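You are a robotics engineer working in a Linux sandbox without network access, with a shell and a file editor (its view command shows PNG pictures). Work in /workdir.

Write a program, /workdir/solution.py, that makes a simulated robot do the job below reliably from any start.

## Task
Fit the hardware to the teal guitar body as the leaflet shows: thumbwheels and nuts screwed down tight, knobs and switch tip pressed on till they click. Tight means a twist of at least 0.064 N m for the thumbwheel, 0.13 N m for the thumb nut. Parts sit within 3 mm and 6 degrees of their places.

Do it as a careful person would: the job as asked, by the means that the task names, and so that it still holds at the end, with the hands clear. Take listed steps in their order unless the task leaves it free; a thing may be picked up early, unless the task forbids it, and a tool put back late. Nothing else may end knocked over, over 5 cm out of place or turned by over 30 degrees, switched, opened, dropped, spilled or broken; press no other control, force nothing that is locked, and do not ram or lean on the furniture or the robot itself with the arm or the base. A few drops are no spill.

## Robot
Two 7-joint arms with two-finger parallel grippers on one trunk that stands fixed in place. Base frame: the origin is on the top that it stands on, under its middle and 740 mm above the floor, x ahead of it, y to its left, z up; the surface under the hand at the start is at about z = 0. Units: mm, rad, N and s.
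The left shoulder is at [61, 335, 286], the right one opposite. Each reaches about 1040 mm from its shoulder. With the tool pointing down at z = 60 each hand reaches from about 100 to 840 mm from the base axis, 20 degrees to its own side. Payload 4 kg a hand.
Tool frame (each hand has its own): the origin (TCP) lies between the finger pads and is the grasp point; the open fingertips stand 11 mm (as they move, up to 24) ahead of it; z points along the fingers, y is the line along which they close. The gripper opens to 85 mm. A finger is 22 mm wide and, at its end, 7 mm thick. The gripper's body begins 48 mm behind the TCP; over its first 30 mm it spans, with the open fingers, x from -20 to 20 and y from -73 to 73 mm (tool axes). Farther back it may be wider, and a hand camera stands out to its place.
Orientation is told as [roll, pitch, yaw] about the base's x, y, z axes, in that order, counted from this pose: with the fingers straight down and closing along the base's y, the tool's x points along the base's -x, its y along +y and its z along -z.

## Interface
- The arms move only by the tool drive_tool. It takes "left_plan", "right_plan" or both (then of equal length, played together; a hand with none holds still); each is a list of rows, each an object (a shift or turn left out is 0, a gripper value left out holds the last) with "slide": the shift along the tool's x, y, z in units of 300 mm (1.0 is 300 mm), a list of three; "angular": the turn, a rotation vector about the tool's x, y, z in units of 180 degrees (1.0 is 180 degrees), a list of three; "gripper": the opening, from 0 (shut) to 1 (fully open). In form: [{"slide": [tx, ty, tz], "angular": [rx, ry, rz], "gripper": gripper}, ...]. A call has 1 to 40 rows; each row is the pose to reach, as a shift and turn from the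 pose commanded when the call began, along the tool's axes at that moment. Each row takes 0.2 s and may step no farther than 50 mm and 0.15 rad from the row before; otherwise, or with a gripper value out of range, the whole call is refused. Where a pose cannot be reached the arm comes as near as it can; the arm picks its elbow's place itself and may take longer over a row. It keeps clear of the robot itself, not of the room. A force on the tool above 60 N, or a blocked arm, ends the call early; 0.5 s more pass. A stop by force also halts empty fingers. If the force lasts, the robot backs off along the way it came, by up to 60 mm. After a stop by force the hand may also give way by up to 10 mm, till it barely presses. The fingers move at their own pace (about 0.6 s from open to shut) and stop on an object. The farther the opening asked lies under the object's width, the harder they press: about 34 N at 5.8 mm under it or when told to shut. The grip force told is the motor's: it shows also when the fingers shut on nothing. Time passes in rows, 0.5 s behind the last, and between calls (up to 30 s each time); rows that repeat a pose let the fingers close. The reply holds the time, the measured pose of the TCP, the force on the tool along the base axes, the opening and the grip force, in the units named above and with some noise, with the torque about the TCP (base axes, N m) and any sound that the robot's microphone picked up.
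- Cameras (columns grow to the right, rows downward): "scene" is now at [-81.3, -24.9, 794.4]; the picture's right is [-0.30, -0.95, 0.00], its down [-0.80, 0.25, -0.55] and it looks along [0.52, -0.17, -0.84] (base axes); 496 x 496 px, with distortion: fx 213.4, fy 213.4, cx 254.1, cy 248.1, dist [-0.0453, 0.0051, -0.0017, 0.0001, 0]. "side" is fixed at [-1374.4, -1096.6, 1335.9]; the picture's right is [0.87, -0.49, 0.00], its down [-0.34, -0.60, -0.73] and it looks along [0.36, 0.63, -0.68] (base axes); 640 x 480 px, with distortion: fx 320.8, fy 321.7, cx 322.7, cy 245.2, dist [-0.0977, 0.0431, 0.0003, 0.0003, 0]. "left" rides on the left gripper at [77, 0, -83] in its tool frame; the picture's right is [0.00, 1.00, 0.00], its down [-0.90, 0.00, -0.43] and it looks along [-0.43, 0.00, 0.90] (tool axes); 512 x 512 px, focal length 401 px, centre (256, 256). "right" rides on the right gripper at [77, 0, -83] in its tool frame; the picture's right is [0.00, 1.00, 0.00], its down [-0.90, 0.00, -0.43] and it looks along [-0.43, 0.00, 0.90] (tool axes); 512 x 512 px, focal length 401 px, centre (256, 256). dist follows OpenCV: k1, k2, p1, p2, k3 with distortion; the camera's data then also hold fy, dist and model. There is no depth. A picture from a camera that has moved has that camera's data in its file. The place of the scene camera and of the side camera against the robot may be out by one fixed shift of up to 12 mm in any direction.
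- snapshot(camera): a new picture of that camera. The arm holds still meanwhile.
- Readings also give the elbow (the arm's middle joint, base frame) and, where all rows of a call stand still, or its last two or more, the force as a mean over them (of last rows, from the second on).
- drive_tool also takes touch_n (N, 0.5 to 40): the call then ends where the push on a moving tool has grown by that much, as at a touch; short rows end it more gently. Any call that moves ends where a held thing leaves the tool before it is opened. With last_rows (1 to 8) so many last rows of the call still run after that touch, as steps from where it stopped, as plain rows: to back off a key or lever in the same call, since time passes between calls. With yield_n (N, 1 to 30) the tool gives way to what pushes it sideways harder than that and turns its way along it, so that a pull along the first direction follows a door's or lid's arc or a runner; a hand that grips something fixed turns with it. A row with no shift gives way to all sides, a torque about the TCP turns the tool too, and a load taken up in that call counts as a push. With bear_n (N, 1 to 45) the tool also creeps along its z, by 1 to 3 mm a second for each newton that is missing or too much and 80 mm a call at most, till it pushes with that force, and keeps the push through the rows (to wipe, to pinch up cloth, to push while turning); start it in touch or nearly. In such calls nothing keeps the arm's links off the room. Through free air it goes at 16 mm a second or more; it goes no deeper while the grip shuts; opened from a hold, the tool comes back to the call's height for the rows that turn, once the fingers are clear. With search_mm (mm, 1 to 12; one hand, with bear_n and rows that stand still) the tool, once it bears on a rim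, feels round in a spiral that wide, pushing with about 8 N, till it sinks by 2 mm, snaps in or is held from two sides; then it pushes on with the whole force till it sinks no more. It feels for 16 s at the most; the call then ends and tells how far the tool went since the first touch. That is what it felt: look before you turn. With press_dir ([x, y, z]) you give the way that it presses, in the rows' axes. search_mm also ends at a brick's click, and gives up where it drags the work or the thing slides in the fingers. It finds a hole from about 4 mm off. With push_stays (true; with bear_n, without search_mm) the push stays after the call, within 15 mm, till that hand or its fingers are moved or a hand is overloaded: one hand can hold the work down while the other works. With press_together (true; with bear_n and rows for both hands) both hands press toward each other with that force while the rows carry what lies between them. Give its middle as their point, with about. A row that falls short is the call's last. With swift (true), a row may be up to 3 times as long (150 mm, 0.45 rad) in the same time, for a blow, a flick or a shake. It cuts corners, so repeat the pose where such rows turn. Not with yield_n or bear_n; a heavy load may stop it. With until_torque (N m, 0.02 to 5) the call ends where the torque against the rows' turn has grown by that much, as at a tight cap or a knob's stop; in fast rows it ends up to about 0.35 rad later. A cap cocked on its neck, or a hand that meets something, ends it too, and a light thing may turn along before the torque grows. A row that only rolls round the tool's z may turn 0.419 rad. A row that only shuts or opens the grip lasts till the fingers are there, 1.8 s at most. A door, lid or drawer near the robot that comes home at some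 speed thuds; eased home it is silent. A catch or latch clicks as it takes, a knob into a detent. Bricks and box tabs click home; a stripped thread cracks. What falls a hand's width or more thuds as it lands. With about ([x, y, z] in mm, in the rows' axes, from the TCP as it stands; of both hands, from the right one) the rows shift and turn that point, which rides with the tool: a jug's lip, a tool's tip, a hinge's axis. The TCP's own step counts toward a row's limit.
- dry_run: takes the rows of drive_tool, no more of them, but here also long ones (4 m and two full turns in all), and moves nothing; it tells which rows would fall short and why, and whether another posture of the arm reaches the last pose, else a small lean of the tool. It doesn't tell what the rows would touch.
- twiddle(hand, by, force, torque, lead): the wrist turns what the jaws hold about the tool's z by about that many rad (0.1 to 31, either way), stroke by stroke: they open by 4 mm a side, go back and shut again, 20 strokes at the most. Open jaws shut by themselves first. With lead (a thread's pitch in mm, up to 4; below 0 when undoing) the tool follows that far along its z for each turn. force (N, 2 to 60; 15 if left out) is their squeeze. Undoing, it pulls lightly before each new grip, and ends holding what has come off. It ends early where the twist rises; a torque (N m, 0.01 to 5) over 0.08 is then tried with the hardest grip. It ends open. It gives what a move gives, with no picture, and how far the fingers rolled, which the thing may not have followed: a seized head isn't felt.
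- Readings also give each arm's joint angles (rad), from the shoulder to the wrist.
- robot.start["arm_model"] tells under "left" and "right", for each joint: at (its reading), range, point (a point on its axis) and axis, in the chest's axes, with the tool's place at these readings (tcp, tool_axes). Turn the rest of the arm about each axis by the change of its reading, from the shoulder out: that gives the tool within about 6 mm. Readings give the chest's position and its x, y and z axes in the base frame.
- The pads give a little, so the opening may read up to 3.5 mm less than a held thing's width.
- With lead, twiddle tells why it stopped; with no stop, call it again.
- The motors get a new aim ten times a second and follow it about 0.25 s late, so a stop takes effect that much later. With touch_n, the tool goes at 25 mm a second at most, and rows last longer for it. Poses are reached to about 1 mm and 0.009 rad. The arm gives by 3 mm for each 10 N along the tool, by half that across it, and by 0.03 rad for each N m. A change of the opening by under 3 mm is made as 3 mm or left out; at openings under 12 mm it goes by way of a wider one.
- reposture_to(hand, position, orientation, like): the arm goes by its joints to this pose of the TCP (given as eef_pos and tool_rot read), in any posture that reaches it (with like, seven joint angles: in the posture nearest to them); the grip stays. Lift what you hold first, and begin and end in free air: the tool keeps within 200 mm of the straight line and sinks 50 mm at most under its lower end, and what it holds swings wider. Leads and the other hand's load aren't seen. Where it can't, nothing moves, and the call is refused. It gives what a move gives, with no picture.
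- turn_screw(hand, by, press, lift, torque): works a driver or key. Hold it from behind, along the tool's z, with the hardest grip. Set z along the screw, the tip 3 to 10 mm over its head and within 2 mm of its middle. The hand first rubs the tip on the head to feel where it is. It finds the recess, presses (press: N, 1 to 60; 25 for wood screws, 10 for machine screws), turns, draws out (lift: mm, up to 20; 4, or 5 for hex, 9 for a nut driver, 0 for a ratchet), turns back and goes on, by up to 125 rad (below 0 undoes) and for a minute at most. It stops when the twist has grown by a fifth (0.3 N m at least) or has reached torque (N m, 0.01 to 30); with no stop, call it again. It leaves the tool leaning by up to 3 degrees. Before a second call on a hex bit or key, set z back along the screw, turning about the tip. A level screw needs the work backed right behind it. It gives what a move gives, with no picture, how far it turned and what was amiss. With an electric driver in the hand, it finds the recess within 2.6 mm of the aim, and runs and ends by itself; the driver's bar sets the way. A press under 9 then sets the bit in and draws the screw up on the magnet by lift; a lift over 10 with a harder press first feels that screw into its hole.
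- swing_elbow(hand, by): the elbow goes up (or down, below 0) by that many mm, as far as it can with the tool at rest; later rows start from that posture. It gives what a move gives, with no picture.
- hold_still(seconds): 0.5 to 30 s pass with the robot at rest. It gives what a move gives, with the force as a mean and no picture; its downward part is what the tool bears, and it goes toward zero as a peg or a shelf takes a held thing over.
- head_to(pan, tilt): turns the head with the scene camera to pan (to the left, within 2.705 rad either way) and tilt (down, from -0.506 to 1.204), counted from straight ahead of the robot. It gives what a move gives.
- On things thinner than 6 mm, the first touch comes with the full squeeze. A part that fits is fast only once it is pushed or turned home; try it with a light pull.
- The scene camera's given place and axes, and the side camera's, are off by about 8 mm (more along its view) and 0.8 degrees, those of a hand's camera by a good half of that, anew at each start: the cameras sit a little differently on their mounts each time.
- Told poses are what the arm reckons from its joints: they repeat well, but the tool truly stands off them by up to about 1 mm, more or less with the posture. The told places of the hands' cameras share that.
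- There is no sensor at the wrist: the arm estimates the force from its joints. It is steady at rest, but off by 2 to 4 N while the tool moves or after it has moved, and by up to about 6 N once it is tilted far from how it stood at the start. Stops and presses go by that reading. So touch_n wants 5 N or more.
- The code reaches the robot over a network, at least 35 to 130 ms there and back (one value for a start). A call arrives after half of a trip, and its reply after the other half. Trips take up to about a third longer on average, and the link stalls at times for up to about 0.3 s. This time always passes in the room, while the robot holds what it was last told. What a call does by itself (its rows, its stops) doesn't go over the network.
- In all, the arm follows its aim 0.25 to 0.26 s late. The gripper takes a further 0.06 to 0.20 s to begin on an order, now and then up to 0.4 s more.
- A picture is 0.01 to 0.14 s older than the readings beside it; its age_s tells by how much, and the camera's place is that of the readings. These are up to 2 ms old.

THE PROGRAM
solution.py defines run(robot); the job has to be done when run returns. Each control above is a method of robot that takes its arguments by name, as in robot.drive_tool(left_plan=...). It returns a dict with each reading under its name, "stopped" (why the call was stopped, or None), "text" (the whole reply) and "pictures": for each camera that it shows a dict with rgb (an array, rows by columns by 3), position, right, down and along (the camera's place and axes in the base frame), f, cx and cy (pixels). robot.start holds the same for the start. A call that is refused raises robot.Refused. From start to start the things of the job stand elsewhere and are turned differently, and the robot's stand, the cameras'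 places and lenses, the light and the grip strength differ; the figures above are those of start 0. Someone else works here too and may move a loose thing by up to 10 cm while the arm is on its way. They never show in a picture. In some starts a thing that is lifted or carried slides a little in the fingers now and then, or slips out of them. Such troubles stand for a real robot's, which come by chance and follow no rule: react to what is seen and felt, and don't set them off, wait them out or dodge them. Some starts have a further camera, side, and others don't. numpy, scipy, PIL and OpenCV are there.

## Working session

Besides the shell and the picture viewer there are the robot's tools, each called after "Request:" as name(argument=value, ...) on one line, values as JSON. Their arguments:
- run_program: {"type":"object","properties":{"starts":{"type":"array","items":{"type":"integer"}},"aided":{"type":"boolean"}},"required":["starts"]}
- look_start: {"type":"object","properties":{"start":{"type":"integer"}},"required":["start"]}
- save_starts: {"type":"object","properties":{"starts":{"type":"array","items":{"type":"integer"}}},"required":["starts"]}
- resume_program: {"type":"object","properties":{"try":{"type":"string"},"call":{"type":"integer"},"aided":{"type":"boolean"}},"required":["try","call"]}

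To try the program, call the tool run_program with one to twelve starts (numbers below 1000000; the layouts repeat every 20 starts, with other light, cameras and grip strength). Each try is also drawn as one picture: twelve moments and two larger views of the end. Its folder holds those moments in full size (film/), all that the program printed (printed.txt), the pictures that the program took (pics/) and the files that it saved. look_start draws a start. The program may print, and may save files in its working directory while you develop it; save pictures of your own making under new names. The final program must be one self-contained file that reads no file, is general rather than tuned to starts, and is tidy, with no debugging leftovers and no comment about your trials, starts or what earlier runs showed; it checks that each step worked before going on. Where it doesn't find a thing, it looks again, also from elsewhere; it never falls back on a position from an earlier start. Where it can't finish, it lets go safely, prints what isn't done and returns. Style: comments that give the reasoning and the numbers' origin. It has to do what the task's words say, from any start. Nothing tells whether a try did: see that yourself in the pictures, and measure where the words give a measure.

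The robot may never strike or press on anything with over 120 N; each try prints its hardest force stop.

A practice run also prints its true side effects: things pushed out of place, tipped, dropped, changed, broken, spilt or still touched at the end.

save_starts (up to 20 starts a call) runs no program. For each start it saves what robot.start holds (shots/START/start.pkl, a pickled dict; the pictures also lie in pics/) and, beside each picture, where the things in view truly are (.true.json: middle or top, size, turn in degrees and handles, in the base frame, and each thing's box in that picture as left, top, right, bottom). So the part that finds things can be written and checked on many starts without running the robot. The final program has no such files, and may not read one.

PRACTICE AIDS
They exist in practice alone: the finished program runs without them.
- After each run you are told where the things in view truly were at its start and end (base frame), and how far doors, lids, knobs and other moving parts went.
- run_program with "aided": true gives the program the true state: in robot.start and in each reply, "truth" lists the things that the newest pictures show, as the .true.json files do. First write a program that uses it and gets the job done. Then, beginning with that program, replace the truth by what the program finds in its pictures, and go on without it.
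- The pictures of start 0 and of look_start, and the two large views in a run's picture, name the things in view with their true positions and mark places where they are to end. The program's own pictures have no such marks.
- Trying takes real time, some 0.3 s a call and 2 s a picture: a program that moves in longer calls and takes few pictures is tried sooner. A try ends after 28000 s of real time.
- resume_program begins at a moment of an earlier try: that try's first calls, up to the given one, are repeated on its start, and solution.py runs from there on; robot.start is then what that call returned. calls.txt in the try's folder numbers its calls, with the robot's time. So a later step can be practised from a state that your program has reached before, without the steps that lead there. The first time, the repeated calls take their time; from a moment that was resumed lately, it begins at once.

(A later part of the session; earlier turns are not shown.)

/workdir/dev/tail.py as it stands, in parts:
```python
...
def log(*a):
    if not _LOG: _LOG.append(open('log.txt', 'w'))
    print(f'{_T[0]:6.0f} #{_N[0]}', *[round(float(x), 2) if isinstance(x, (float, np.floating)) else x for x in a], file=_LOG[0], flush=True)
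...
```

```bash
cd /workdir; cat > dev/lg.sh <<'E'
#!/bin/bash
# lg.sh RUN [from-pattern] [lines]
grep -v -e 'swing_elbow' -e '^  File' -e '^    [~^a-z]' -e '^$' /workdir/runs/$1/log.txt | awk '!/ found / || $2!="#33" && $2!="#34" && $2!="#32"' | sed -e 's/np.float64//g' -e 's/  */ /g' -e 's/\[ /[/g' | cut -c1-${W:-170}
E
chmod +x dev/lg.sh; dev/lg.sh 015_start2 | head -150
```

```text
 14 #1 body from above 1.04 [349. 8. 46.] -1.57
 73 #10 body from above 1.06 [346. 17. 46.] -1.57
 150 #25 calibrated right [1.05 1.25 -1.78] [-0.53 -0.03 -0.03] [348.16 12.66 45.37] -89.92 0.95 8
 216 #33 calibrated left [-0.45 1.65 -3.13] [-0.33 0.17 0.06] [349.45 11.99 45.64] -90.1 0.94 8
 216 #33 === drill bridge lie
 216 #33 DRILL FAILED Traceback (most recent call last):
 ~~~~~~^^^^^^
 ^^^^^^^^
AttributeError: 'NoneType' object has no attribute 'arm'
During handling of the above exception, another exception occurred:
Traceback (most recent call last):
AttributeError: 'NoneType' object has no attribute 'arm'
 251 #33 === drill neck pickup drop
 262 #35 loose neck pickup at [253.27 -448.16 11.92] off [-0.46 1.18 0.92] -0.0 match 0.77 paint 1.0
 266 #35 down 0.14 [-0.2 0.02 0.14] lift 1.7
 269 #35 shut 70.0 of 70 moved [-0.1 -0.08 0.14] lift 2.0
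 279 #35 dropped at [299.6 -404.6 99.1]
 295 #37 seek neck pickup [(0.81, 348.0, -386.0, 13.0), (0.42, 350.0, -376.0, 20.0), (0.37, 35.0, -293.0, 20.0)]
 295 #37 found neck pickup [348.14 -385.52 13. ] 2.39 0.81
 295 #37 --- neck pickup [97. 0. -12.]
 295 #37 move neck pickup right cost 0.87 w 38 lean -0.15 from [348.14 -385.52 13. ] to [349.27 -85.01 33.64]
 308 #39 loose neck pickup at [347.6 -385.42 12.64] off [-0.53 0.1 -0.36] -0.0 match 0.85 paint 1.0
 312 #39 down -0.2 [0.21 -0.49 -0.2 ] lift 1.3
 315 #39 shut 38.0 of 38 moved [-0.29 -0.09 -0.3 ] lift 0.5
 321 #40 held neck pickup [0.17 -0.41 0.61] [0.11 0.01 0.21] [0.77] | [0.17 -0.4 0.61] [0.1 -0.05 0.18] [0.77] |
 325 #40 drive_tool {'touch_n': 7} -> stopped in row 5 (right hand): the force on the tool changed by as much as was asked; the commanded pose now lies on the row's line,
 326 #40 put down 0.11 3.8
 330 #40 drill done neck pickup [300.07 -284.3 13. ]
 330 #40 === drill tailpiece drop
 352 #42 loose tailpiece at [405.39 292.68 6.49] off [0.22 -0.26 -1.51] -0.0 match 0.88 paint 1.0
 356 #42 down -0.2 [-0.29 0.42 -0.2 ] lift 1.4
 359 #42 shut 18.0 of 18.0 moved [-0.49 0.32 0.1 ] lift 3.1
 372 #42 dropped at [599.9 304.4 98.2]
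 388 #44 seek tailpiece [(0.96, 597.0, 302.0, 7.0), (0.24, 561.0, 584.0, 10.0), (0.17, 671.0, 543.0, 7.0)]
 388 #44 found tailpiece [596.74 301.74 6. ] 2.24 0.96
 388 #44 --- tailpiece [-91. 0. 8.]
 388 #44 move tailpiece left cost 0.14 w 18.0 lean 0.0 from [596.74 301.74 6. ] to [349.62 102.99 53.64]
 401 #46 loose tailpiece at [596.01 301.62 5.23] off [-0.73 -0.12 -0.77] 0.0 match 0.86 paint 1.0
 405 #46 down -0.54 [0.29 0.08 -0.54] lift 1.4
 408 #46 shut 18.0 of 18.0 moved [0.09 0.28 0.36] lift 0.3
 415 #47 held tailpiece [0.03 0. 0.01] [0.57 -0.17 -0.16] [0.82] | [0.1 0. 0.08] [0.28 -0.39 -0.17] [0.83] |
 419 #47 put down 0.61 0.7
 421 #47 drill done tailpiece [600.48 303.55 6. ]
 421 #47 === drill bridge pickup lie
 439 #49 loose bridge pickup at [411.63 -384.21 12.14] off [3.79 2.1 -0.86] -0.1 match 0.74 paint 1.0
 449 #51 loose bridge pickup at [411.7 -384.4 12.53] off [0.07 -0.19 -0.47] -0.0 match 0.76 paint 1.0
 453 #51 down 0.3 [0.17 -0.39 0.3 ] lift 0.5
 456 #51 shut 38.0 of 38.0 moved [0.17 -0.29 0.4 ] lift 4.1
 465 #52 held bridge pickup [5.1 -45.51 3.81] [0.31 -0.02 0.19] [0.14] | [0.33 -0.74 0.25] [-0.17 -0.94 -0.46] [0.57] |
 478 #52 met [-0.23 0.14 -0.03] 0.34 [2.3 2.1 1.5]
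 480 #52 shut 38.0 of 38.0 moved [0.13 0.2 0.17] lift 2.2
 498 #53 held bridge pickup [-0.4 -0.05 4.86] [-0.04 0.27 0.33] [0.27] | [-0.36 -0.58 5.08] [0.61 5.47 0.84] [0.27] |
 502 #53 put down -0.61 -0.2
 504 #53 --- bridge pickup [0. 0. -12.]
 504 #53 move bridge pickup left cost 0.66 w 38 lean 0.0 from [372.26 315.66 13. ] to [349.45 11.99 33.64]
 517 #55 loose bridge pickup at [371.55 317.84 9.29] off [-0.71 2.18 18.29] 0.0 match 0.74 paint 1.0
 517 #55 --- bridge pickup [0. 0. -12.]
 517 #55 move bridge pickup right cost 1.08 w 38.0 lean 0.15 from [371.55 317.84 13. ] to [371.55 317.84 24. ]
 545 #57 loose bridge pickup at [370.38 317.76 10.2 ] off [-1.17 -0.08 -2.8 ] -0.0 match 0.7 paint 1.0
 550 #57 down -0.57 [-0.27 -0.25 -0.57] lift 1.8
 553 #57 shut 38.0 of 38.0 moved [-0.07 -0.05 1.23] lift 4.4
 565 #58 held bridge pickup [-0.14 0.13 -0.09] [-0.19 -0.02 -0.1 ] [0.9] | [-0.09 -0.38 -0.07] [0.11 -4.48 -0.06] [0.89] |
 578 #58 met [-0.04 -0.5 -0.55] 0.31 [2.4 1.8 1.7]
 581 #58 shut 38.0 of 38.0 moved [-0.04 -0.05 0.2 ] lift 1.4
 598 #59 held bridge pickup [0.01 0.05 6.65] [-0.58 0.01 -0.5 ] [0.62] | [-0.57 -0.17 7.09] [0.03 -1.25 0.07] [0.67] |
 603 #59 put down 0.42 -0.2
 605 #59 --- bridge pickup [0. 0. -12.]
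 605 #59 move bridge pickup left cost 0.66 w 38 lean 0.0 from [372.48 315.47 13. ] to [349.45 11.99 33.64]
 619 #61 loose bridge pickup at [372.69 317.15 13.15] off [0.21 1.68 0.15] -0.01 match 0.84 paint 1.0
 623 #61 down -0.33 [0.21 -0.05 -0.33] lift 1.9
 625 #61 shut 38.0 of 38 moved [0.11 -0.05 -0.13] lift 1.4
 640 #62 held bridge pickup [0.01 0.44 1.54] [-0.28 -0.31 0.21] [0.8] | [0.03 0.39 1.57] [0.09 -0.79 0.16] [0.81] |
 644 #62 put down 0.31 -0.1
 646 #62 drill done bridge pickup [180.34 544.16 11. ]
 646 #62 === drill pickguard drop
 665 #64 loose pickguard at [484.06 -293.9 14.91] off [-0.43 0.45 -0.59] 0.0 match 0.96 paint 1.0
 669 #64 down -0.48 [0.64 -0.1 -0.48] lift 1.5
 672 #64 shut 45.2 of 45.4 moved [0.64 -0.1 -0.38] lift 1.7
 681 #64 dropped at [611.2 -416.6 96.3]
 694 #66 seek pickguard [(0.97, 633.0, -397.0, 2.0), (0.8, 632.0, -397.0, 12.0), (0.54, 632.0, -397.0, 3.0)]
 694 #66 found pickguard [632.52 -397.21 1.5 ] -2.95 0.97
 694 #66 --- pickguard [82. -72. 6.]
 694 #66 move pickguard right cost 1.66 w 47 lean 0.0 from [632.52 -397.21 1.5 ] to [277.3 -69.88 51.64]
 708 #68 loose pickguard at [632.3 -396.78 0.91] off [-0.22 0.43 -0.59] 0.0 match 0.98 paint 1.0
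 712 #68 down -0.03 [0.42 -0.01 -0.03] lift 3.2
 714 #68 shut 46.8 of 47 moved [0.32 0.09 -0.03] lift 1.2
 722 #69 held pickguard [0.05 0.05 0.02] [-0.02 -0.2 0.19] [0.97] | [0.08 0.04 0.04] [-0.02 -0.35 0.22] [0.97] |
 726 #69 put down 0.59 3.5
 731 #69 drill done pickguard [420.52 -295.6 3.5 ]
 731 #69 === drill bridge drop
 731 #69 DRILL FAILED Traceback (most recent call last):
 ~~~~~^^^^^^^^^^^^^^^^^^^
 ~~~~~~^^^^^^
 ^^^^^^^^
AttributeError: 'NoneType' object has no attribute 'arm'
 737 #69 === drill tone knob drop
 754 #71 loose tone knob at [314.04 252.41 6.16] off [-1.54 -0.53 -3.84] -0.0 match 0.6 paint 1.0
 754 #71 hole 16 [75. 75. 75. 73. 76. 75. 72. 72. 73. 74. 73. 72. 70. 73. 73. 73. 76.]
 764 #73 loose tone knob at [314.63 253.77 8.66] off [0.59 1.36 -1.34] 0.0 match 0.64 paint 1.0
 764 #73 hole 16 [77. 77. 78. 78. 76. 77. 76. 77. 76. 74. 76. 78. 77. 77. 79. 79. 79.]
 769 #73 down -0.17 [0.07 -0.37 -0.17] lift 1.1
 771 #73 shut 24.8 of 25.22 moved [-0.33 -0.17 0.03] lift 1.2
 786 #73 dropped at [311.8 268. 103.8]
 819 #75 seek tone knob [(0.5, 280.0, 296.0, 9.0), (0.38, 276.0, 301.0, 13.0), (0.33, 530.0, 199.0, 13.0)]
 843 #79 seek tone knob [(0.52, 508.0, 82.0, 14.0), (0.48, 508.0, 69.0, 14.0), (0.47, 266.0, 300.0, 11.0)]
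 880 #83 seek tone knob [(0.52, 508.0, 82.0, 14.0), (0.49, 509.0, -283.0, 14.0), (0.49, 508.0, 69.0, 14.0)]
 906 #87 seek tone knob [(0.52, 508.0, 81.0, 14.0), (0.5, 510.0, -297.0, 14.0), (0.5, 267.0, 300.0, 13.0)]
 929 #91 seek tone knob [(0.51, 508.0, 81.0, 14.0), (0.49, 510.0, -297.0, 13.0), (0.49, 508.0, 69.0, 14.0)]
 958 #95 seek tone knob [(0.7, 268.0, 300.0, 14.0), (0.49, 510.0, -298.0, 13.0), (0.47, 510.0, -289.0, 14.0)]
 958 #95 found tone knob [268.17 299.94 14.61] -0.26 lies 0.7
 958 #95 --- tone knob [-113. -106. 2.]
 976 #97 wider [1.33 3.01 0.56] [12.33 -8.47 -1.28] [0.44 0.68] [0.6 0.71]
 976 #97 loose tone knob at [268.3 300.04 13.2 ] off [0.2 0.23 -2.1 ] 1.21 match 0.65 paint 1.0
 976 #97 hole 16 [16. 17. 17. 17. 18. 18. 17. 17. 16. 17. 17. 17. 17. 18. 18. 16. 16.]
 976 #97 --- tone knob [-113. -106. 2.]
 976 #97 move tone knob right cost 2.76 w 25.22 lean 0.84 from [268.3 300.04 14.61] to [300. 279.99 2. ]
 1003 #99 loose tone knob at [266.57 300.44 13.74] off [-1.74 0.35 -0.87] 0.01 match 0.61 paint 1.0
 1008 #99 down 0.08 [0.28 -0.59 0.08] lift 0.3
 1010 #99 shut 24.8 of 25.22 moved [0.38 -0.59 0.18] lift 0.7
 1018 #100 held tone knob [-0.04 -0.01 -0.02] [0. 0.11 -0. ] [0.82] | [-0.11 -0.05 -0.08] [-0. 0.97 0. ] [0.8] |
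 1021 #100 put down 0.44 1.7
 1024 #100 --- tone knob [-113. -106. 2.]
 1024 #100 move tone knob right cost 0.22 w 25.22 lean 0.0 from [299.54 280.88 10. ] to [243.66 125.18 47.64]
 1036 #102 loose tone knob at [299.53 278.8 6.23] off [-0.01 -2.08 -3.77] 0.0 match 0.62 paint 1.0
 1036 #102 hole 16 [78. 78. 78. 79. 78. 77. 76. 76. 77. 79. 79. 79. 79. 79. 79. 81. 80.]
 1036 #102 --- tone knob [-113. -106. 2.]
 1036 #102 move tone knob right cost 0.22 w 25.22 lean 0.0 from [299.53 278.8 10. ] to [243.66 125.18 47.64]
 1048 #104 loose tone knob at [299.82 280.22 8.64] off [0.3 1.42 -1.36] 0.0 match 0.67 paint 1.0
 1048 #104 hole 16 [79. 80. 78. 78. 80. 79. 81. 80. 79. 79. 79. 79. 79. 80. 81. 80. 78.]
 1053 #104 down -0.34 [0.48 0.38 -0.34] lift 1.3
 1055 #104 shut 24.8 of 25.22 moved [0.48 0.48 -0.34] lift 0.8
 1064 #105 held tone knob [-0.18 -0.59 -1.22] [0. -0.07 0. ] [0.78] | [-0.26 -0.53 -1.18] [-0. -0.65 0. ] [0.77] |
 1068 #105 put down 1.16 2.3
 1070 #105 drill done tone knob [155.73 -20.46 8. ]
 1070 #105 === drill thumbwheel body
 1092 #107 loose thumbwheel at [465.9 242.74 5.61] off [0.5 0.46 -0.39] 0.0 match 0.84 paint 1.0
 1096 #107 down -0.1 [0.4 -0.14 -0.1 ] lift 0.4
 1098 #107 shut 18.4 of 19.16 moved [0.4 -0.14 -0.1 ] lift 0.2
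 1107 #107 drive_tool {} -> None | heard: thud
 1109 #107 dropped at [339.1 -71.2 150.1]
 1139 #109 seek thumbwheel [(0.93, 307.0, -79.0, 50.0), (0.41, 390.0, 105.0, 55.0), (0.4, 306.0, 105.0, 55.0)]
 1139 #109 found thumbwheel [307.12 -79.07 49.64] 0.0 0.93
 1139 #109 --- thumbwheel [-41. -37. 2.]
 1139 #109 move thumbwheel right cost 0.57 w 19.16 lean 0.0 from [307.12 -79.07 49.64] to [312.52 53.06 47.64]
 1154 #111 loose thumbwheel at [306.91 -78.94 49.36] off [-0.21 0.13 -0.28] 0.0 match 0.87 paint 1.0
 1157 #111 down -0.14 [0.49 0.34 -0.14] lift 3.0
 1160 #111 shut 18.8 of 19.16 moved [0.39 0.14 0.76] lift 3.6
 1167 #112 held thumbwheel [-0.15 -0.64 -0.15] [0. 0.01 0. ] [0.89] | [-0.15 -0.65 -0.13] [0. 0.67 0. ] [0.89] |
```

```bash
cd /workdir; ls; ls src dev runs; wc -l src/*; cat src/a_head.py src/b_view.py src/c_arm.py
```

```text
dev
pics
runs
shots
solution.py
src
start0
dev:
ba0.npy
ba0.py
ba1.npy
ba1.py
base.py
bodies.pkl
build.sh
cal.pkl
cam.py
ds.py
e1.py
e2.py
e3.py
e4.py
e5.py
e6.py
e7.py
e8.py
ed.py
ex1.py
ex2.py
ex3.py
ex4.py
ex5.py
ex6.py
find.pkl
lg.sh
maps.py
mont.py
outline.py
parts0.py
posts0.py
posts1.py
pp.py
prop.pkl
rv.py
src_014
survey_main.py
t1.py
t10.py
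t11.py
t12.py
t2.py
t3.py
t4.py
t5.py
t6.py
t7.py
t8.py
t9.py
t_cal.py
t_f.py
t_fall.py
t_find.py
t_find2.py
t_h.py
t_hand.py
t_hand2.py
t_k.py
t_knob.py
t_knob2.py
t_knob3.py
t_knob4.py
t_m.py
t_near.py
t_plan.py
t_prop.py
t_prop2.py
t_room.py
t_tip.py
t_v.py
t_why.py
t_why2.py
t_x.py
tail.py
truth.pkl
v

runs:
002_start0
003_start0
004_start0
005_start0
006_start0
007_start0
008_start0
009_start10
009_start12
009_start17
009_start7
010_start0
010_start1
010_start10
010_start11
010_start2
010_start3
010_start4
010_start5
010_start6
010_start7
010_start8
010_start9
011_start10
011_start12
011_start13
011_start14
011_start15
011_start16
011_start17
011_start18
011_start19
011_start8
012_start13
012_start2
012_start5
012_start8
012_start9
013_start5
014_start10
014_start13
014_start17
014_start19
014_start5
014_start8
015_start13
015_start19
015_start2
015_start8

src:
a_head.py
b_view.py
c_arm.py
d_room.py
e_edges.py
f_body.py
g_parts.py
h_find.py
i_grips.py
j_bench.py
k_work.py
    94 src/a_head.py
   109 src/b_view.py
   353 src/c_arm.py
    61 src/d_room.py
   161 src/e_edges.py
    78 src/f_body.py
   186 src/g_parts.py
   181 src/h_find.py
    88 src/i_grips.py
   415 src/j_bench.py
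   530 src/k_work.py
  2256 total
"""Fit the hardware to the teal guitar body in the leaflet's order.

Units are mm, rad and N; places are in the base frame unless a name says otherwise.
"""
import collections
import contextlib
import copy
import functools
import itertools
import math
import re

import cv2
import numpy as np
from scipy import ndimage
from scipy.spatial.transform import Rotation

UP = np.array([0.0, 0.0, 1.0])


class Trouble(Exception):
    """A step did not work; the text says what was seen or felt."""


# ---------------------------------------------------------------- geometry

def wrap(angle, period=2 * math.pi):
    return (angle + period / 2) % period - period / 2


def arccos(cosine):
    return math.acos(min(1.0, max(-1.0, cosine)))


def unit(vector):
    return vector / np.maximum(np.linalg.norm(vector, axis=-1, keepdims=True), 1e-9)


def turn(rotation_vector):
    return Rotation.from_rotvec(rotation_vector).as_matrix()


def turn_z(angle):
    c, s = math.cos(angle), math.sin(angle)
    return np.array([[c, -s, 0.0], [s, c, 0.0], [0.0, 0.0, 1.0]])


def turn_y(angle):
    c, s = math.cos(angle), math.sin(angle)
    return np.array([[c, 0.0, s], [0.0, 1.0, 0.0], [-s, 0.0, c]])


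class Pose:
    """A place p and three axes, the columns of R. a @ b is b seen from the frame that holds a."""

    def __init__(self, p=(0.0, 0.0, 0.0), R=np.eye(3)):
        self.p = np.array(p, float)
        self.R = R

    def __matmul__(self, other):
        return Pose(self.apply(other.p), self.R @ other.R)

    def apply(self, points):
        return np.asarray(points, float) @ self.R.T + self.p

    def local(self, points):
        return (np.asarray(points, float) - self.p) @ self.R

    def inverse(self):
        return Pose(-self.p @ self.R, self.R.T)

    def shifted(self, by):
        return Pose(self.p + by, self.R)

    def towards(self, other, share):
        swing = Rotation.from_matrix(self.R.T @ other.R).as_rotvec()
        return Pose(self.p + share * (other.p - self.p), self.R @ turn(share * swing))

    def gap(self, other):
        """Distance and angle to another pose."""
        return np.linalg.norm(other.p - self.p), arccos((np.trace(self.R.T @ other.R) - 1) / 2)

    @property
    def yaw(self):
        return math.atan2(self.R[1, 0], self.R[0, 0])


def upright(p, yaw=0.0):
    return Pose(p, turn_z(yaw))


def tool_axes(heading, lean=0.0):
    """Fingers down and the camera towards heading; a lean above 0 lifts the camera's side."""
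    return turn_z(heading) @ np.diag([1.0, -1.0, -1.0]) @ turn_y(lean)


# ---------------------------------------------------------------- pictures

CAMERA_TILT = math.atan2(0.43, 0.90)    # with this lean a hand camera looks straight down
HAND_CAMERA = Pose((77, 0, -83), turn_y(-CAMERA_TILT) @ turn_z(math.pi / 2))    # from the data sheet


class View:
    """One picture with its camera."""

    def __init__(self, picture):
        self.rgb = picture['rgb'].astype(np.float32)
        u, _, vt = np.linalg.svd(np.array([picture['right'], picture['down'], picture['along']]).T)
        self.camera = self.told = Pose(picture['position'], u @ vt)
        self.focal = np.array([picture['f'], picture.get('fy', picture['f'])])
        self.centre = np.array([picture['cx'], picture['cy']])
        self.dist = picture.get('dist')
        self.usable = np.pad(np.ones(np.subtract(self.rgb.shape[:2], 6), np.uint8), 3)
        self.grey = None        # the colour that the mat has in this camera's pictures
        self.tool = None        # the pose of the tool that carried the camera

    def remount(self, mount):
        """mount is the shift and the turn by which the camera stands off its told place."""
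        self.camera = self.told @ Pose(mount[:3], turn(mount[3:]))
        return self

    def hide(self, corners, margin=0):
        """Leave out what a convex thing with these corners covers, and a margin of so many pixels."""
        silhouette = cv2.convexHull(self.project(corners).astype(np.int32))
        cv2.fillConvexPoly(self.usable, silhouette, 0)
        cv2.polylines(self.usable, [silhouette], True, 0, 1 + 2 * margin)

    def project(self, points):
        c = self.camera.local(points)
        xy = c[..., :2] / np.maximum(c[..., 2:], 1e-3)
        if self.dist is not None:
            k1, k2, p1, p2, k3 = self.dist
            x, y = np.moveaxis(np.clip(xy, -2, 2), -1, 0)
            r = x * x + y * y
            s = 1 + r * (k1 + r * (k2 + r * k3))
            xy = np.stack([x * s + 2 * p1 * x * y + p2 * (r + 2 * x * x),
                           y * s + 2 * p2 * x * y + p1 * (r + 2 * y * y)], -1)
        return np.clip(self.centre + self.focal * xy, -1e4, 1e4)

    def colours(self, pixels):
        return sample(self.rgb, pixels)

    def shows(self, pixels):
        return sample(self.usable, pixels, cv2.INTER_NEAREST, cv2.BORDER_CONSTANT) > 0

    def tones(self, rgb):
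        """Colours against the mat's, as logarithms: how light, how warm (red over blue), how lime."""
        red, green, blue = np.moveaxis(np.log(rgb / self.grey + 0.03), -1, 0)
        return np.stack([green, red - blue, green - (red + blue) / 2], -1)

    def footprint(self):
        """The piece of the table that it shows, up to 520 mm from the camera."""
        rays = np.array([(x, y, 1) for x in (-0.64, 0.64) for y in (-0.64, 0.6)]) @ self.camera.R.T
        corners = self.camera.p + rays * np.minimum(self.camera.p[2] / np.maximum(-rays[:, 2:], 1e-3), 520)
        return Grid(corners.min(0)[:2], corners.max(0)[:2], 1)

    def directions(self):
        return directions(self.rgb, 1.3, 1.2)


def directions(picture, blur, grain):
    """The direction of the edge at each pixel, as cosine and sine of its doubled angle.

    Doubling makes dark-to-light and light-to-dark alike. The length is about 1 for any slope steeper
    than grain (levels a pixel), so that black on grey counts like white on grey."""
    picture = cv2.GaussianBlur(picture, (0, 0), blur)
    dx, dy = cv2.Sobel(picture, -1, 1, 0, scale=1 / 8), cv2.Sobel(picture, -1, 0, 1, scale=1 / 8)
    xx, yy, xy = (cv2.transform(a * b, np.ones((1, 3))) for a, b in ((dx, dx), (dy, dy), (dx, dy)))
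    return np.dstack([yy - xx, -2 * xy]) / (xx + yy + grain ** 2)[..., None]


def sample(image, pixels, how=cv2.INTER_LINEAR, border=cv2.BORDER_REPLICATE):
    """The image's values at pixels (..., 2). remap takes only 32767 a side, hence the folding."""
    flat = np.asarray(pixels, np.float32).reshape(-1, 2)
    folded = np.resize(flat, (len(flat) // 256 + 1, 256, 2))
    values = cv2.remap(image, folded, None, how, borderMode=border)
    return values.reshape((-1,) + image.shape[2:])[:len(flat)].reshape(pixels.shape[:-1] + image.shape[2:])


class Grid:
    """Square cells on a level plane; the first index runs along x."""

    def __init__(self, low, high, cell):
        self.low, self.cell = np.array(low, float), cell
        self.xy = np.stack(np.meshgrid(np.arange(low[0], high[0], cell),
                                       np.arange(low[1], high[1], cell), indexing='ij'), -1)
        self.shape = self.xy.shape[:2]

    def at(self, z):
        return np.dstack([self.xy, np.full(self.shape, float(z))])

    def pixels(self, points):
        return ((np.asarray(points)[..., :2] - self.low) / self.cell)[..., ::-1]

    def lookup(self, values, points):
        return sample(values, self.pixels(points), cv2.INTER_NEAREST)

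    def fill(self, *polygons):
        mask = np.zeros(self.shape, np.uint8)
        for polygon in polygons:
            cv2.fillPoly(mask, [np.round(self.pixels(polygon) * 16).astype(np.int32)], 1, shift=4)
        return mask


# ---------------------------------------------------------------- arms

UPPER_ARM, FOREARM, WRIST_TO_TCP = 421.0, 314.0, 309.0    # from robot.start["arm_model"]
SHOULDERS = {'left': np.array([60.0, 330.0, 286.0]), 'right': np.array([60.0, -330.0, 286.0])}
ROW_MM, ROW_RAD = 45.0, 0.135   # a tenth under the limits of one row
FULL_OPEN = 85.0
PAD_HALF = 11.0                 # half a finger's width


def tip_reach(opening):
    """How far the fingertips stand ahead of the TCP: 11 mm when open, on 57 mm parallel links."""
    return math.sqrt(57.0 ** 2 - (opening / 2 - 5.9) ** 2) - 32.8


def hand_balls(width, spare=0.0):
    """The hand as balls (x, y, z, radius) in the tool frame, for all openings from width to width + spare.

    The fingers' balls are points on their edges."""
    tip, opening = tip_reach(width), min(width + spare, FULL_OPEN)
    inner, balls = opening / 2, []
    for side in (-1, 1):
        # A pad is 7 to 8 mm thick; 6.5 mm up its backing makes that 13 mm.
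        balls += [(x, side * y, z, 1.0) for x in (-PAD_HALF, 0, PAD_HALF)
                  for y, z in ((width / 2, tip), (inner + 8, tip), (inner + 13, tip - 6.5), (inner + 14, tip - 22))]
        balls += [(0, side * (inner + 10), tip - 42, 18.0), (0, side * (38 + opening / 6), -52, 23.0)]
    balls += [(0, 0, -70, 30.0), (-34, 0, -103, 30.0), (60, 0, -105, 26.0), (85, 0, -97, 24.0), (52, 0, -160, 34.0)]
    balls += [(0, 0, -z, 47.0) for z in (112, 150, 190, 230, 270, 309)]
    return np.array(balls)


def hand_corners(opening):
    """Convex pieces, in the tool frame, that cover what the hand's camera sees of the hand."""
    tip, inner = tip_reach(opening), opening / 2
    section = ((inner - 1, tip + 2), (inner + 11, tip + 2), (inner + 17, tip - 6), (inner - 1, tip - 60),
               (inner + 45, tip - 38), (inner + 70, tip - 60))
    fingers = [[(x, side * y, z) for x in (-14, 14) for y, z in section] for side in (-1, 1)]
    return fingers + [[(x, y, -46) for x in (0, 22) for y in (-50, 50)]]


def radius_for(shoulder_angle, rise):
    """How far out the wrist is, at this rise over the shoulder, when the upper arm leans out by that angle."""
    drop = UPPER_ARM * math.cos(shoulder_angle) - rise
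    return UPPER_ARM * math.sin(shoulder_angle) + math.sqrt(max(FOREARM ** 2 - drop ** 2, 0.0))


def straight(start, goal, step=10.0):
    """Poses along the straight way, both ends included."""
    distance, angle = start.gap(goal)
    return [start.towards(goal, share) for share in np.linspace(0, 1, 2 + int(max(distance / step, angle / 0.06)))]


def paced(path):
    """Cut a finely sampled path into rows that keep within a row's limits and start and end gently."""
    gaps = [a.gap(b) for a, b in zip(path, path[1:])]
    run = np.cumsum([0.0] + [max(d / ROW_MM, a / ROW_RAD) + 1e-9 for d, a in gaps])
    if run[-1] < 0.1:
        return path[-1:]
    middles = np.arange(math.ceil(run[-1]) + 2) + 0.5
    steps = np.minimum(2, np.minimum(middles, middles[::-1]))
    places = np.interp(np.cumsum(steps) * run[-1] / steps.sum(), run, np.arange(len(path)))
    index = np.minimum(places.astype(int), len(path) - 2)
    return [path[i].towards(path[i + 1], place - i) for i, place in zip(index, places)]


class Arm:
    """One arm with its gripper and camera. aim is the pose from which the next rows count."""

    def __init__(self, robot, name):
        self.robot, self.name = robot, name
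        self.side = 1 if name == 'left' else -1
        self.shoulder = SHOULDERS[name]
        self.reply = robot.start
        self.aim = self.pose
        self.mount = np.zeros(6)    # see View.remount
        self.grey = None            # see View.tones
        self.heard_click = False
        self.parked = False
        self.load = None            # the part in the fingers
        self.held = None            # its pose in the tool's frame
        self.holding = 0.0          # the opening read when it was gripped

    # ---- readings

    def read(self, key):
        return np.array(self.reply[f'{self.name}_{key}'], float)

    @property
    def pose(self):
        axes = Rotation.from_euler('xyz', self.read('tool_rot')).as_matrix() @ np.diag([-1.0, 1.0, -1.0])
        return Pose(self.read('eef_pos'), axes)

    @property
    def width(self):
        return min(float(self.read('gripper_width')), FULL_OPEN)

    @property
    def lift(self):
        """The upward force on the tool. It has an offset, so only its changes count."""
        return self.read('contact_force')[2]

    @property
    def lost_load(self):
        """The fingers are told to shut for as long as they hold, so they close on when a part slips out."""
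        return self.load is not None and self.width < self.holding - 3

    def check_load(self):
        if self.lost_load:
            raise Trouble(f'the {self.load.kind.name} has left the fingers')

    def call(self, control, **arguments):
        """Use one of the robot's controls. Returns why it ended early, or None."""
        try:
            self.reply = getattr(self.robot, control)(**arguments)
        except self.robot.Refused as refusal:
            raise Trouble(f'{control} was refused: {refusal}') from None
        text = self.reply['text']
        self.heard_click |= bool(re.search(r'heard:.*(snap|click)', text))
        log_call(self, control, arguments)  # DEV
        return self.reply['stopped'] or ('a row was out of reach' if 'out of reach' in text else None)

    def look(self):
        self.settle()
        self.check_load()
        view = View(self.robot.snapshot(camera=self.name)['pictures'][self.name]).remount(self.mount)
        view.tool, view.grey = self.pose, self.grey
        for corners in hand_corners(self.width):
            view.hide(view.tool.apply(corners))
        log_view(self, view)  # DEV
        return view

    def would_show(self, poses, points):
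        """For each pose of the tool, the share of the points that its camera has in view past the fingers."""
        view = View(self.robot.start['pictures'][self.name])
        view.camera = HAND_CAMERA
        for corners in hand_corners(self.width):
            view.hide(corners)
        return [view.shows(view.project(pose.local(points))).mean() for pose in poses]

    # ---- moving

    def plan(self, rows, opening=None):
        plan, before = [], np.zeros(3)
        for pose in rows:
            step = self.aim.inverse() @ pose
            angular = Rotation.from_matrix(step.R).as_rotvec()
            # Past half a turn the vector has to grow on instead of flipping over.
            before = min(angular, angular - 2 * math.pi * unit(angular), key=lambda v: np.linalg.norm(v - before))
            row = {'slide': (step.p / 300).tolist(), 'angular': (before / math.pi).tolist()}
            if opening is not None:
                row['gripper'] = min(opening / FULL_OPEN, 1.0)
            plan.append(row)
        return {f'{self.name}_plan': plan}

    def drive(self, rows, opening=None, **options):
        """Play the rows. Returns why they ended early, or None."""
        while rows:
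            # Rows are given as turns from the call's first pose; beyond 2.8 rad a new call is begun.
            count = next((k for k, row in enumerate(rows[:40]) if k and self.aim.gap(row)[1] > 2.8), 40)
            batch, rows = rows[:count], rows[count:]
            stopped = self.call('drive_tool', **self.plan(batch, opening), **options)
            self.aim = batch[-1]
            if stopped or 'bear_n' in options:
                self.settle()
                return stopped
        return None

    def settle(self):
        """Wait till the arm has stopped swaying, and count on from where it stands.

        The arm stays up to 1 mm off what is commanded; counting from the reading takes that out."""
        for _ in range(6):
            before = self.pose
            self.call('hold_still', seconds=0.5)
            if before.gap(self.pose)[0] < 0.12:
                break
        self.aim = self.pose

    def grip(self, opening):
        self.drive([self.aim], opening)

    def slide(self, goal):
        """A short, straight move through free air."""
        stopped = self.drive(paced(straight(self.aim, goal)))
        if stopped:
            raise Trouble(f'the {self.name} arm was stopped: {stopped}')

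    def approach(self, goal, rises):
        """Come down over goal in stages, ending at the last of the rises.

        Each stop is off to the side by a steady part and by about 0.3 mm of chance. Going by the
        mean of all stops takes out the one without chasing the other."""
        for count, rise in enumerate(rises, 2):
            self.slide(goal.shifted(rise * UP))
            self.aim = self.aim.shifted((self.pose.p - self.aim.p) / count)

    def feel(self, *poses, step=1.5):
        """Go slowly through these poses or to the first touch. Returns how far above the last the tool ends."""
        rows = [row for start, goal in zip((self.aim, *poses), poses) for row in straight(start, goal, step)[1:]]
        # The force reading is off by up to 4 N on the move, so 7 N is the lightest sure touch.
        self.drive(rows, touch_n=7)
        return self.pose.p[2] - poses[-1].p[2]

    def push(self, force, **options):
        """Bear straight down."""
        return self.drive([self.aim] * 5, bear_n=force, press_dir=(-self.aim.R[2]).tolist(), **options)

    def ease(self, unloaded):
        """Take the push off, or the hand would jump down on opening. The arm gives 0.3 mm a newton."""
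        for _ in range(3):
            if self.lift - unloaded > 3:
                self.drive(straight(self.aim, self.aim.shifted(UP * 0.3 * (self.lift - unloaded - 1)), 3)[1:])
                self.settle()

    def can_follow(self, rows):
        """Ask the robot. dry_run takes only 40 rows, but long ones, so the rows are thinned out."""
        every = math.ceil(len(rows) / 40)
        try:
            text = self.robot.dry_run(**self.plan(rows[::-every][::-1]))['text']
            if 'every row is in reach' not in text: log('   dry run:', text[:200].replace('\n', ' / '))  # DEV
            return 'every row is in reach' in text
        except self.robot.Refused:
            return False

    def raise_elbow(self):
        """The arm picks its elbow's place itself. All planning here assumes that it stands up."""
        if abs(self.read('joint angles')[2]) > 0.9 and self.read('joint angles')[1] > 0:
            self.call('swing_elbow', hand=self.name, by=300)
            self.settle()
        _, shoulder, twist, *_ = self.read('joint angles')
        if (abs(twist) > 1.3 or shoulder < -0.1) and self.aim.p[2] > 250:
            # The shoulder has flipped over; the way back leads through the upright upper arm.
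            _, azimuth, _, _, _, roll = self.polar(self.aim)
            goal = self.from_polar([radius_for(0, 330), azimuth, 307, 0, 0, np.clip(roll, -2, 2)])
            angles = Rotation.from_matrix(goal.R @ np.diag([-1.0, 1.0, -1.0])).as_euler('xyz')
            with contextlib.suppress(Trouble):
                self.call('reposture_to', hand=self.name, position=goal.p.tolist(), orientation=angles.tolist(),
                          like=self.joints_for(goal))
                self.settle()

    # ---- a rough model of the arm, for choosing poses and ways

    def elbow_for(self, pose):
        """The wrist's middle, and the elbow's place when it stands straight above the line to it."""
        wrist = pose.p - WRIST_TO_TCP * pose.R[:, 2]
        offset = wrist - self.shoulder
        distance, radius = math.hypot(*offset), max(math.hypot(*offset[:2]), 1e-6)
        cosine = (UPPER_ARM ** 2 + distance ** 2 - FOREARM ** 2) / (2 * UPPER_ARM * distance)
        rise = math.atan2(offset[2], radius) + arccos(cosine)
        return wrist, self.shoulder + UPPER_ARM * np.append(offset[:2] / radius * math.cos(rise), math.sin(rise))

    def joints_for(self, pose):
        """The joint angles for a pose with the elbow up."""
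        wrist, elbow = self.elbow_for(pose)
        azimuth = math.atan2(wrist[1] - self.shoulder[1], wrist[0] - self.shoulder[0])
        out, across, _ = turn_z(azimuth).T
        upper, fore, (x, y, z) = (elbow - self.shoulder) / UPPER_ARM, unit(wrist - elbow), pose.R.T
        twist = math.atan2(z @ across, z @ (fore[2] * out - (fore @ out) * UP))
        return [-self.side * azimuth, math.atan2(upper @ out, upper[2]), 0.0, arccos(upper @ fore),
                self.side * twist, arccos(fore @ z), -self.side * math.atan2(fore @ y, fore @ x)]

    def strain(self, pose):
        """0 for a comfortable pose, more near joint limits and singular postures, infinite beyond."""
        distance = math.hypot(*(pose.p - WRIST_TO_TCP * pose.R[:, 2] - self.shoulder))
        # The elbow's range allows 244 to 735 mm from shoulder to wrist.
        if not 252 < distance < 724:
            return math.inf
        swing, shoulder, _, _, twist, bend, roll = self.joints_for(pose)
        if abs(swing) > 2.4 or shoulder < 0.05 or abs(twist) > 2 or bend > 1.92 or abs(roll) > 2.65:
            return math.inf
        return (max(0.0, 290 - distance) / 60 + max(0.0, distance - 680) / 60 + 8 * max(0.0, 0.22 - shoulder)
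                + 3 * max(0.0, 0.45 - bend) + 0.1 * abs(roll) + 1.5 * max(0.0, abs(roll) - 1.9))

    def polar(self, pose):
        """A pose as the arm sees it: the wrist's radius and azimuth about the shoulder, the TCP's
        height, and the tool's tilt (two values) and roll against the arm's upright plane."""
        offset = pose.p - WRIST_TO_TCP * pose.R[:, 2] - self.shoulder
        azimuth = math.atan2(offset[1], offset[0])
        axes = turn_z(-azimuth) @ pose.R
        across = math.hypot(axes[0, 2], axes[1, 2])
        tilt = np.array([axes[1, 2], -axes[0, 2], 0.0]) * math.atan2(across, -axes[2, 2]) / max(across, 1e-9)
        level = turn(-tilt) @ axes
        roll = math.atan2(level[1, 0], level[0, 0])
        # Of roll's values a turn apart, the one that the last joint has.
        last_joint = -self.side * self.joints_for(pose)[6]
        return np.array([math.hypot(*offset[:2]), azimuth, pose.p[2], *tilt[:2], last_joint + wrap(roll - last_joint)])

    def from_polar(self, polar):
        radius, azimuth, z, tilt_x, tilt_y, roll = polar
        axes = turn_z(azimuth) @ turn([tilt_x, tilt_y, 0.0]) @ tool_axes(roll)
        p = self.shoulder + turn_z(azimuth)[:, 0] * radius + WRIST_TO_TCP * axes[:, 2]
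        return Pose([p[0], p[1], z], axes)

    def routes(self, goal):
        """Ways to goal, the lowest first, each as three paths: up, across and down.

        A swing round the shoulder rolls the way that the last joint allows, not the shortest way,
        and keeps the upper arm leaning out, since upright it is singular and may flip over. Its
        different radii give a choice of ways past the mast."""
        def raised(pose):
            while pose.p[2] < height - 0.1:
                higher = pose.shifted(UP * min(20, height - pose.p[2]))
                if self.strain(higher) > self.strain(pose) + 0.5 and self.strain(higher) > 1.5:
                    break
                pose = higher
            return pose

        def aloft(polar, radius):
            rise = height + WRIST_TO_TCP * math.cos(math.hypot(*polar[3:5])) - self.shoulder[2]
            least = max(radius_for(0.22, rise), math.sqrt(max(265 ** 2 - rise ** 2, 0.0)))
            return np.r_[min(max(radius, least), math.sqrt(max(722 ** 2 - rise ** 2, 0.0))), polar[1], height, polar[3:]]

        top = max(self.aim.p[2], goal.p[2])
        for height in [top] + [z for z in (top + 35, 130, 210, 310, 380) if z > top + 20]:
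            leave, arrive = raised(self.aim), raised(goal)
            up, down = straight(self.aim, leave), straight(arrive, goal)
            start, end = self.polar(leave), self.polar(arrive)
            last_joint = -self.side * self.read('joint angles')[6]
            start[5] = last_joint + wrap(start[5] - last_joint)
            across = straight(leave, arrive)
            worst = max(self.strain(leave), self.strain(arrive)) + 0.5
            if abs(end[5] - start[5]) + abs(end[1] - start[1]) < 3 and max(map(self.strain, across)) < worst:
                yield up, across, down
            for radii in [(start[0], end[0])] + [(radius, radius) for radius in (end[0], start[0], 450, 350, 550)]:
                corners = [aloft(start, start[0]), aloft(start, radii[0]), aloft(end, radii[1]), aloft(end, end[0])]
                swing = [self.from_polar(a + share * (b - a)) for a, b in zip(corners, corners[1:])
                         for share in np.linspace(0, 1, 2 + int(np.abs((b - a) / [15, 0.03, 15, 0.08, 0.08, 0.1]).max()))]
                yield up, straight(leave, swing[0]) + swing + straight(swing[-1], arrive), down

    def balls(self, poses, hand):
        """Hand, forearm and upper arm as balls in the base frame: their centres for each pose, and their radii."""
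        wrists, elbows = np.moveaxis([self.elbow_for(pose) for pose in poses], 1, 0)
        links = [wrists + (elbows - wrists) * k / 4 for k in (1, 2, 3, 4)]
        links += [elbows + (self.shoulder - elbows) * k / 5 for k in (1, 2)]
        hands = np.array([pose.apply(hand[:, :3]) for pose in poses])
        return np.hstack([hands, np.stack(links, 1)]), np.r_[hand[:, 3], np.full(6, 60.0)]

    def hand(self):
        """The hand as it is now, with what it holds, as balls in the tool frame."""
        balls = hand_balls(self.width)
        if self.load is None:
            return balls
        points = self.held.apply(self.load.kind.corners)
        return np.vstack([balls, np.column_stack([points, np.ones(len(points))])])

    def rods(self, pose, elbow):
        wrist = pose.p - WRIST_TO_TCP * pose.R[:, 2]
        return [Rod(self.shoulder, elbow, 60), Rod(elbow, wrist, 60), Rod(wrist, pose.p, 100)]

    def parking(self, azimuth=1.2):
        """A pose out to its own side and above everything."""
        return self.from_polar([470, self.side * azimuth, 330, 0, 0, 0])
```

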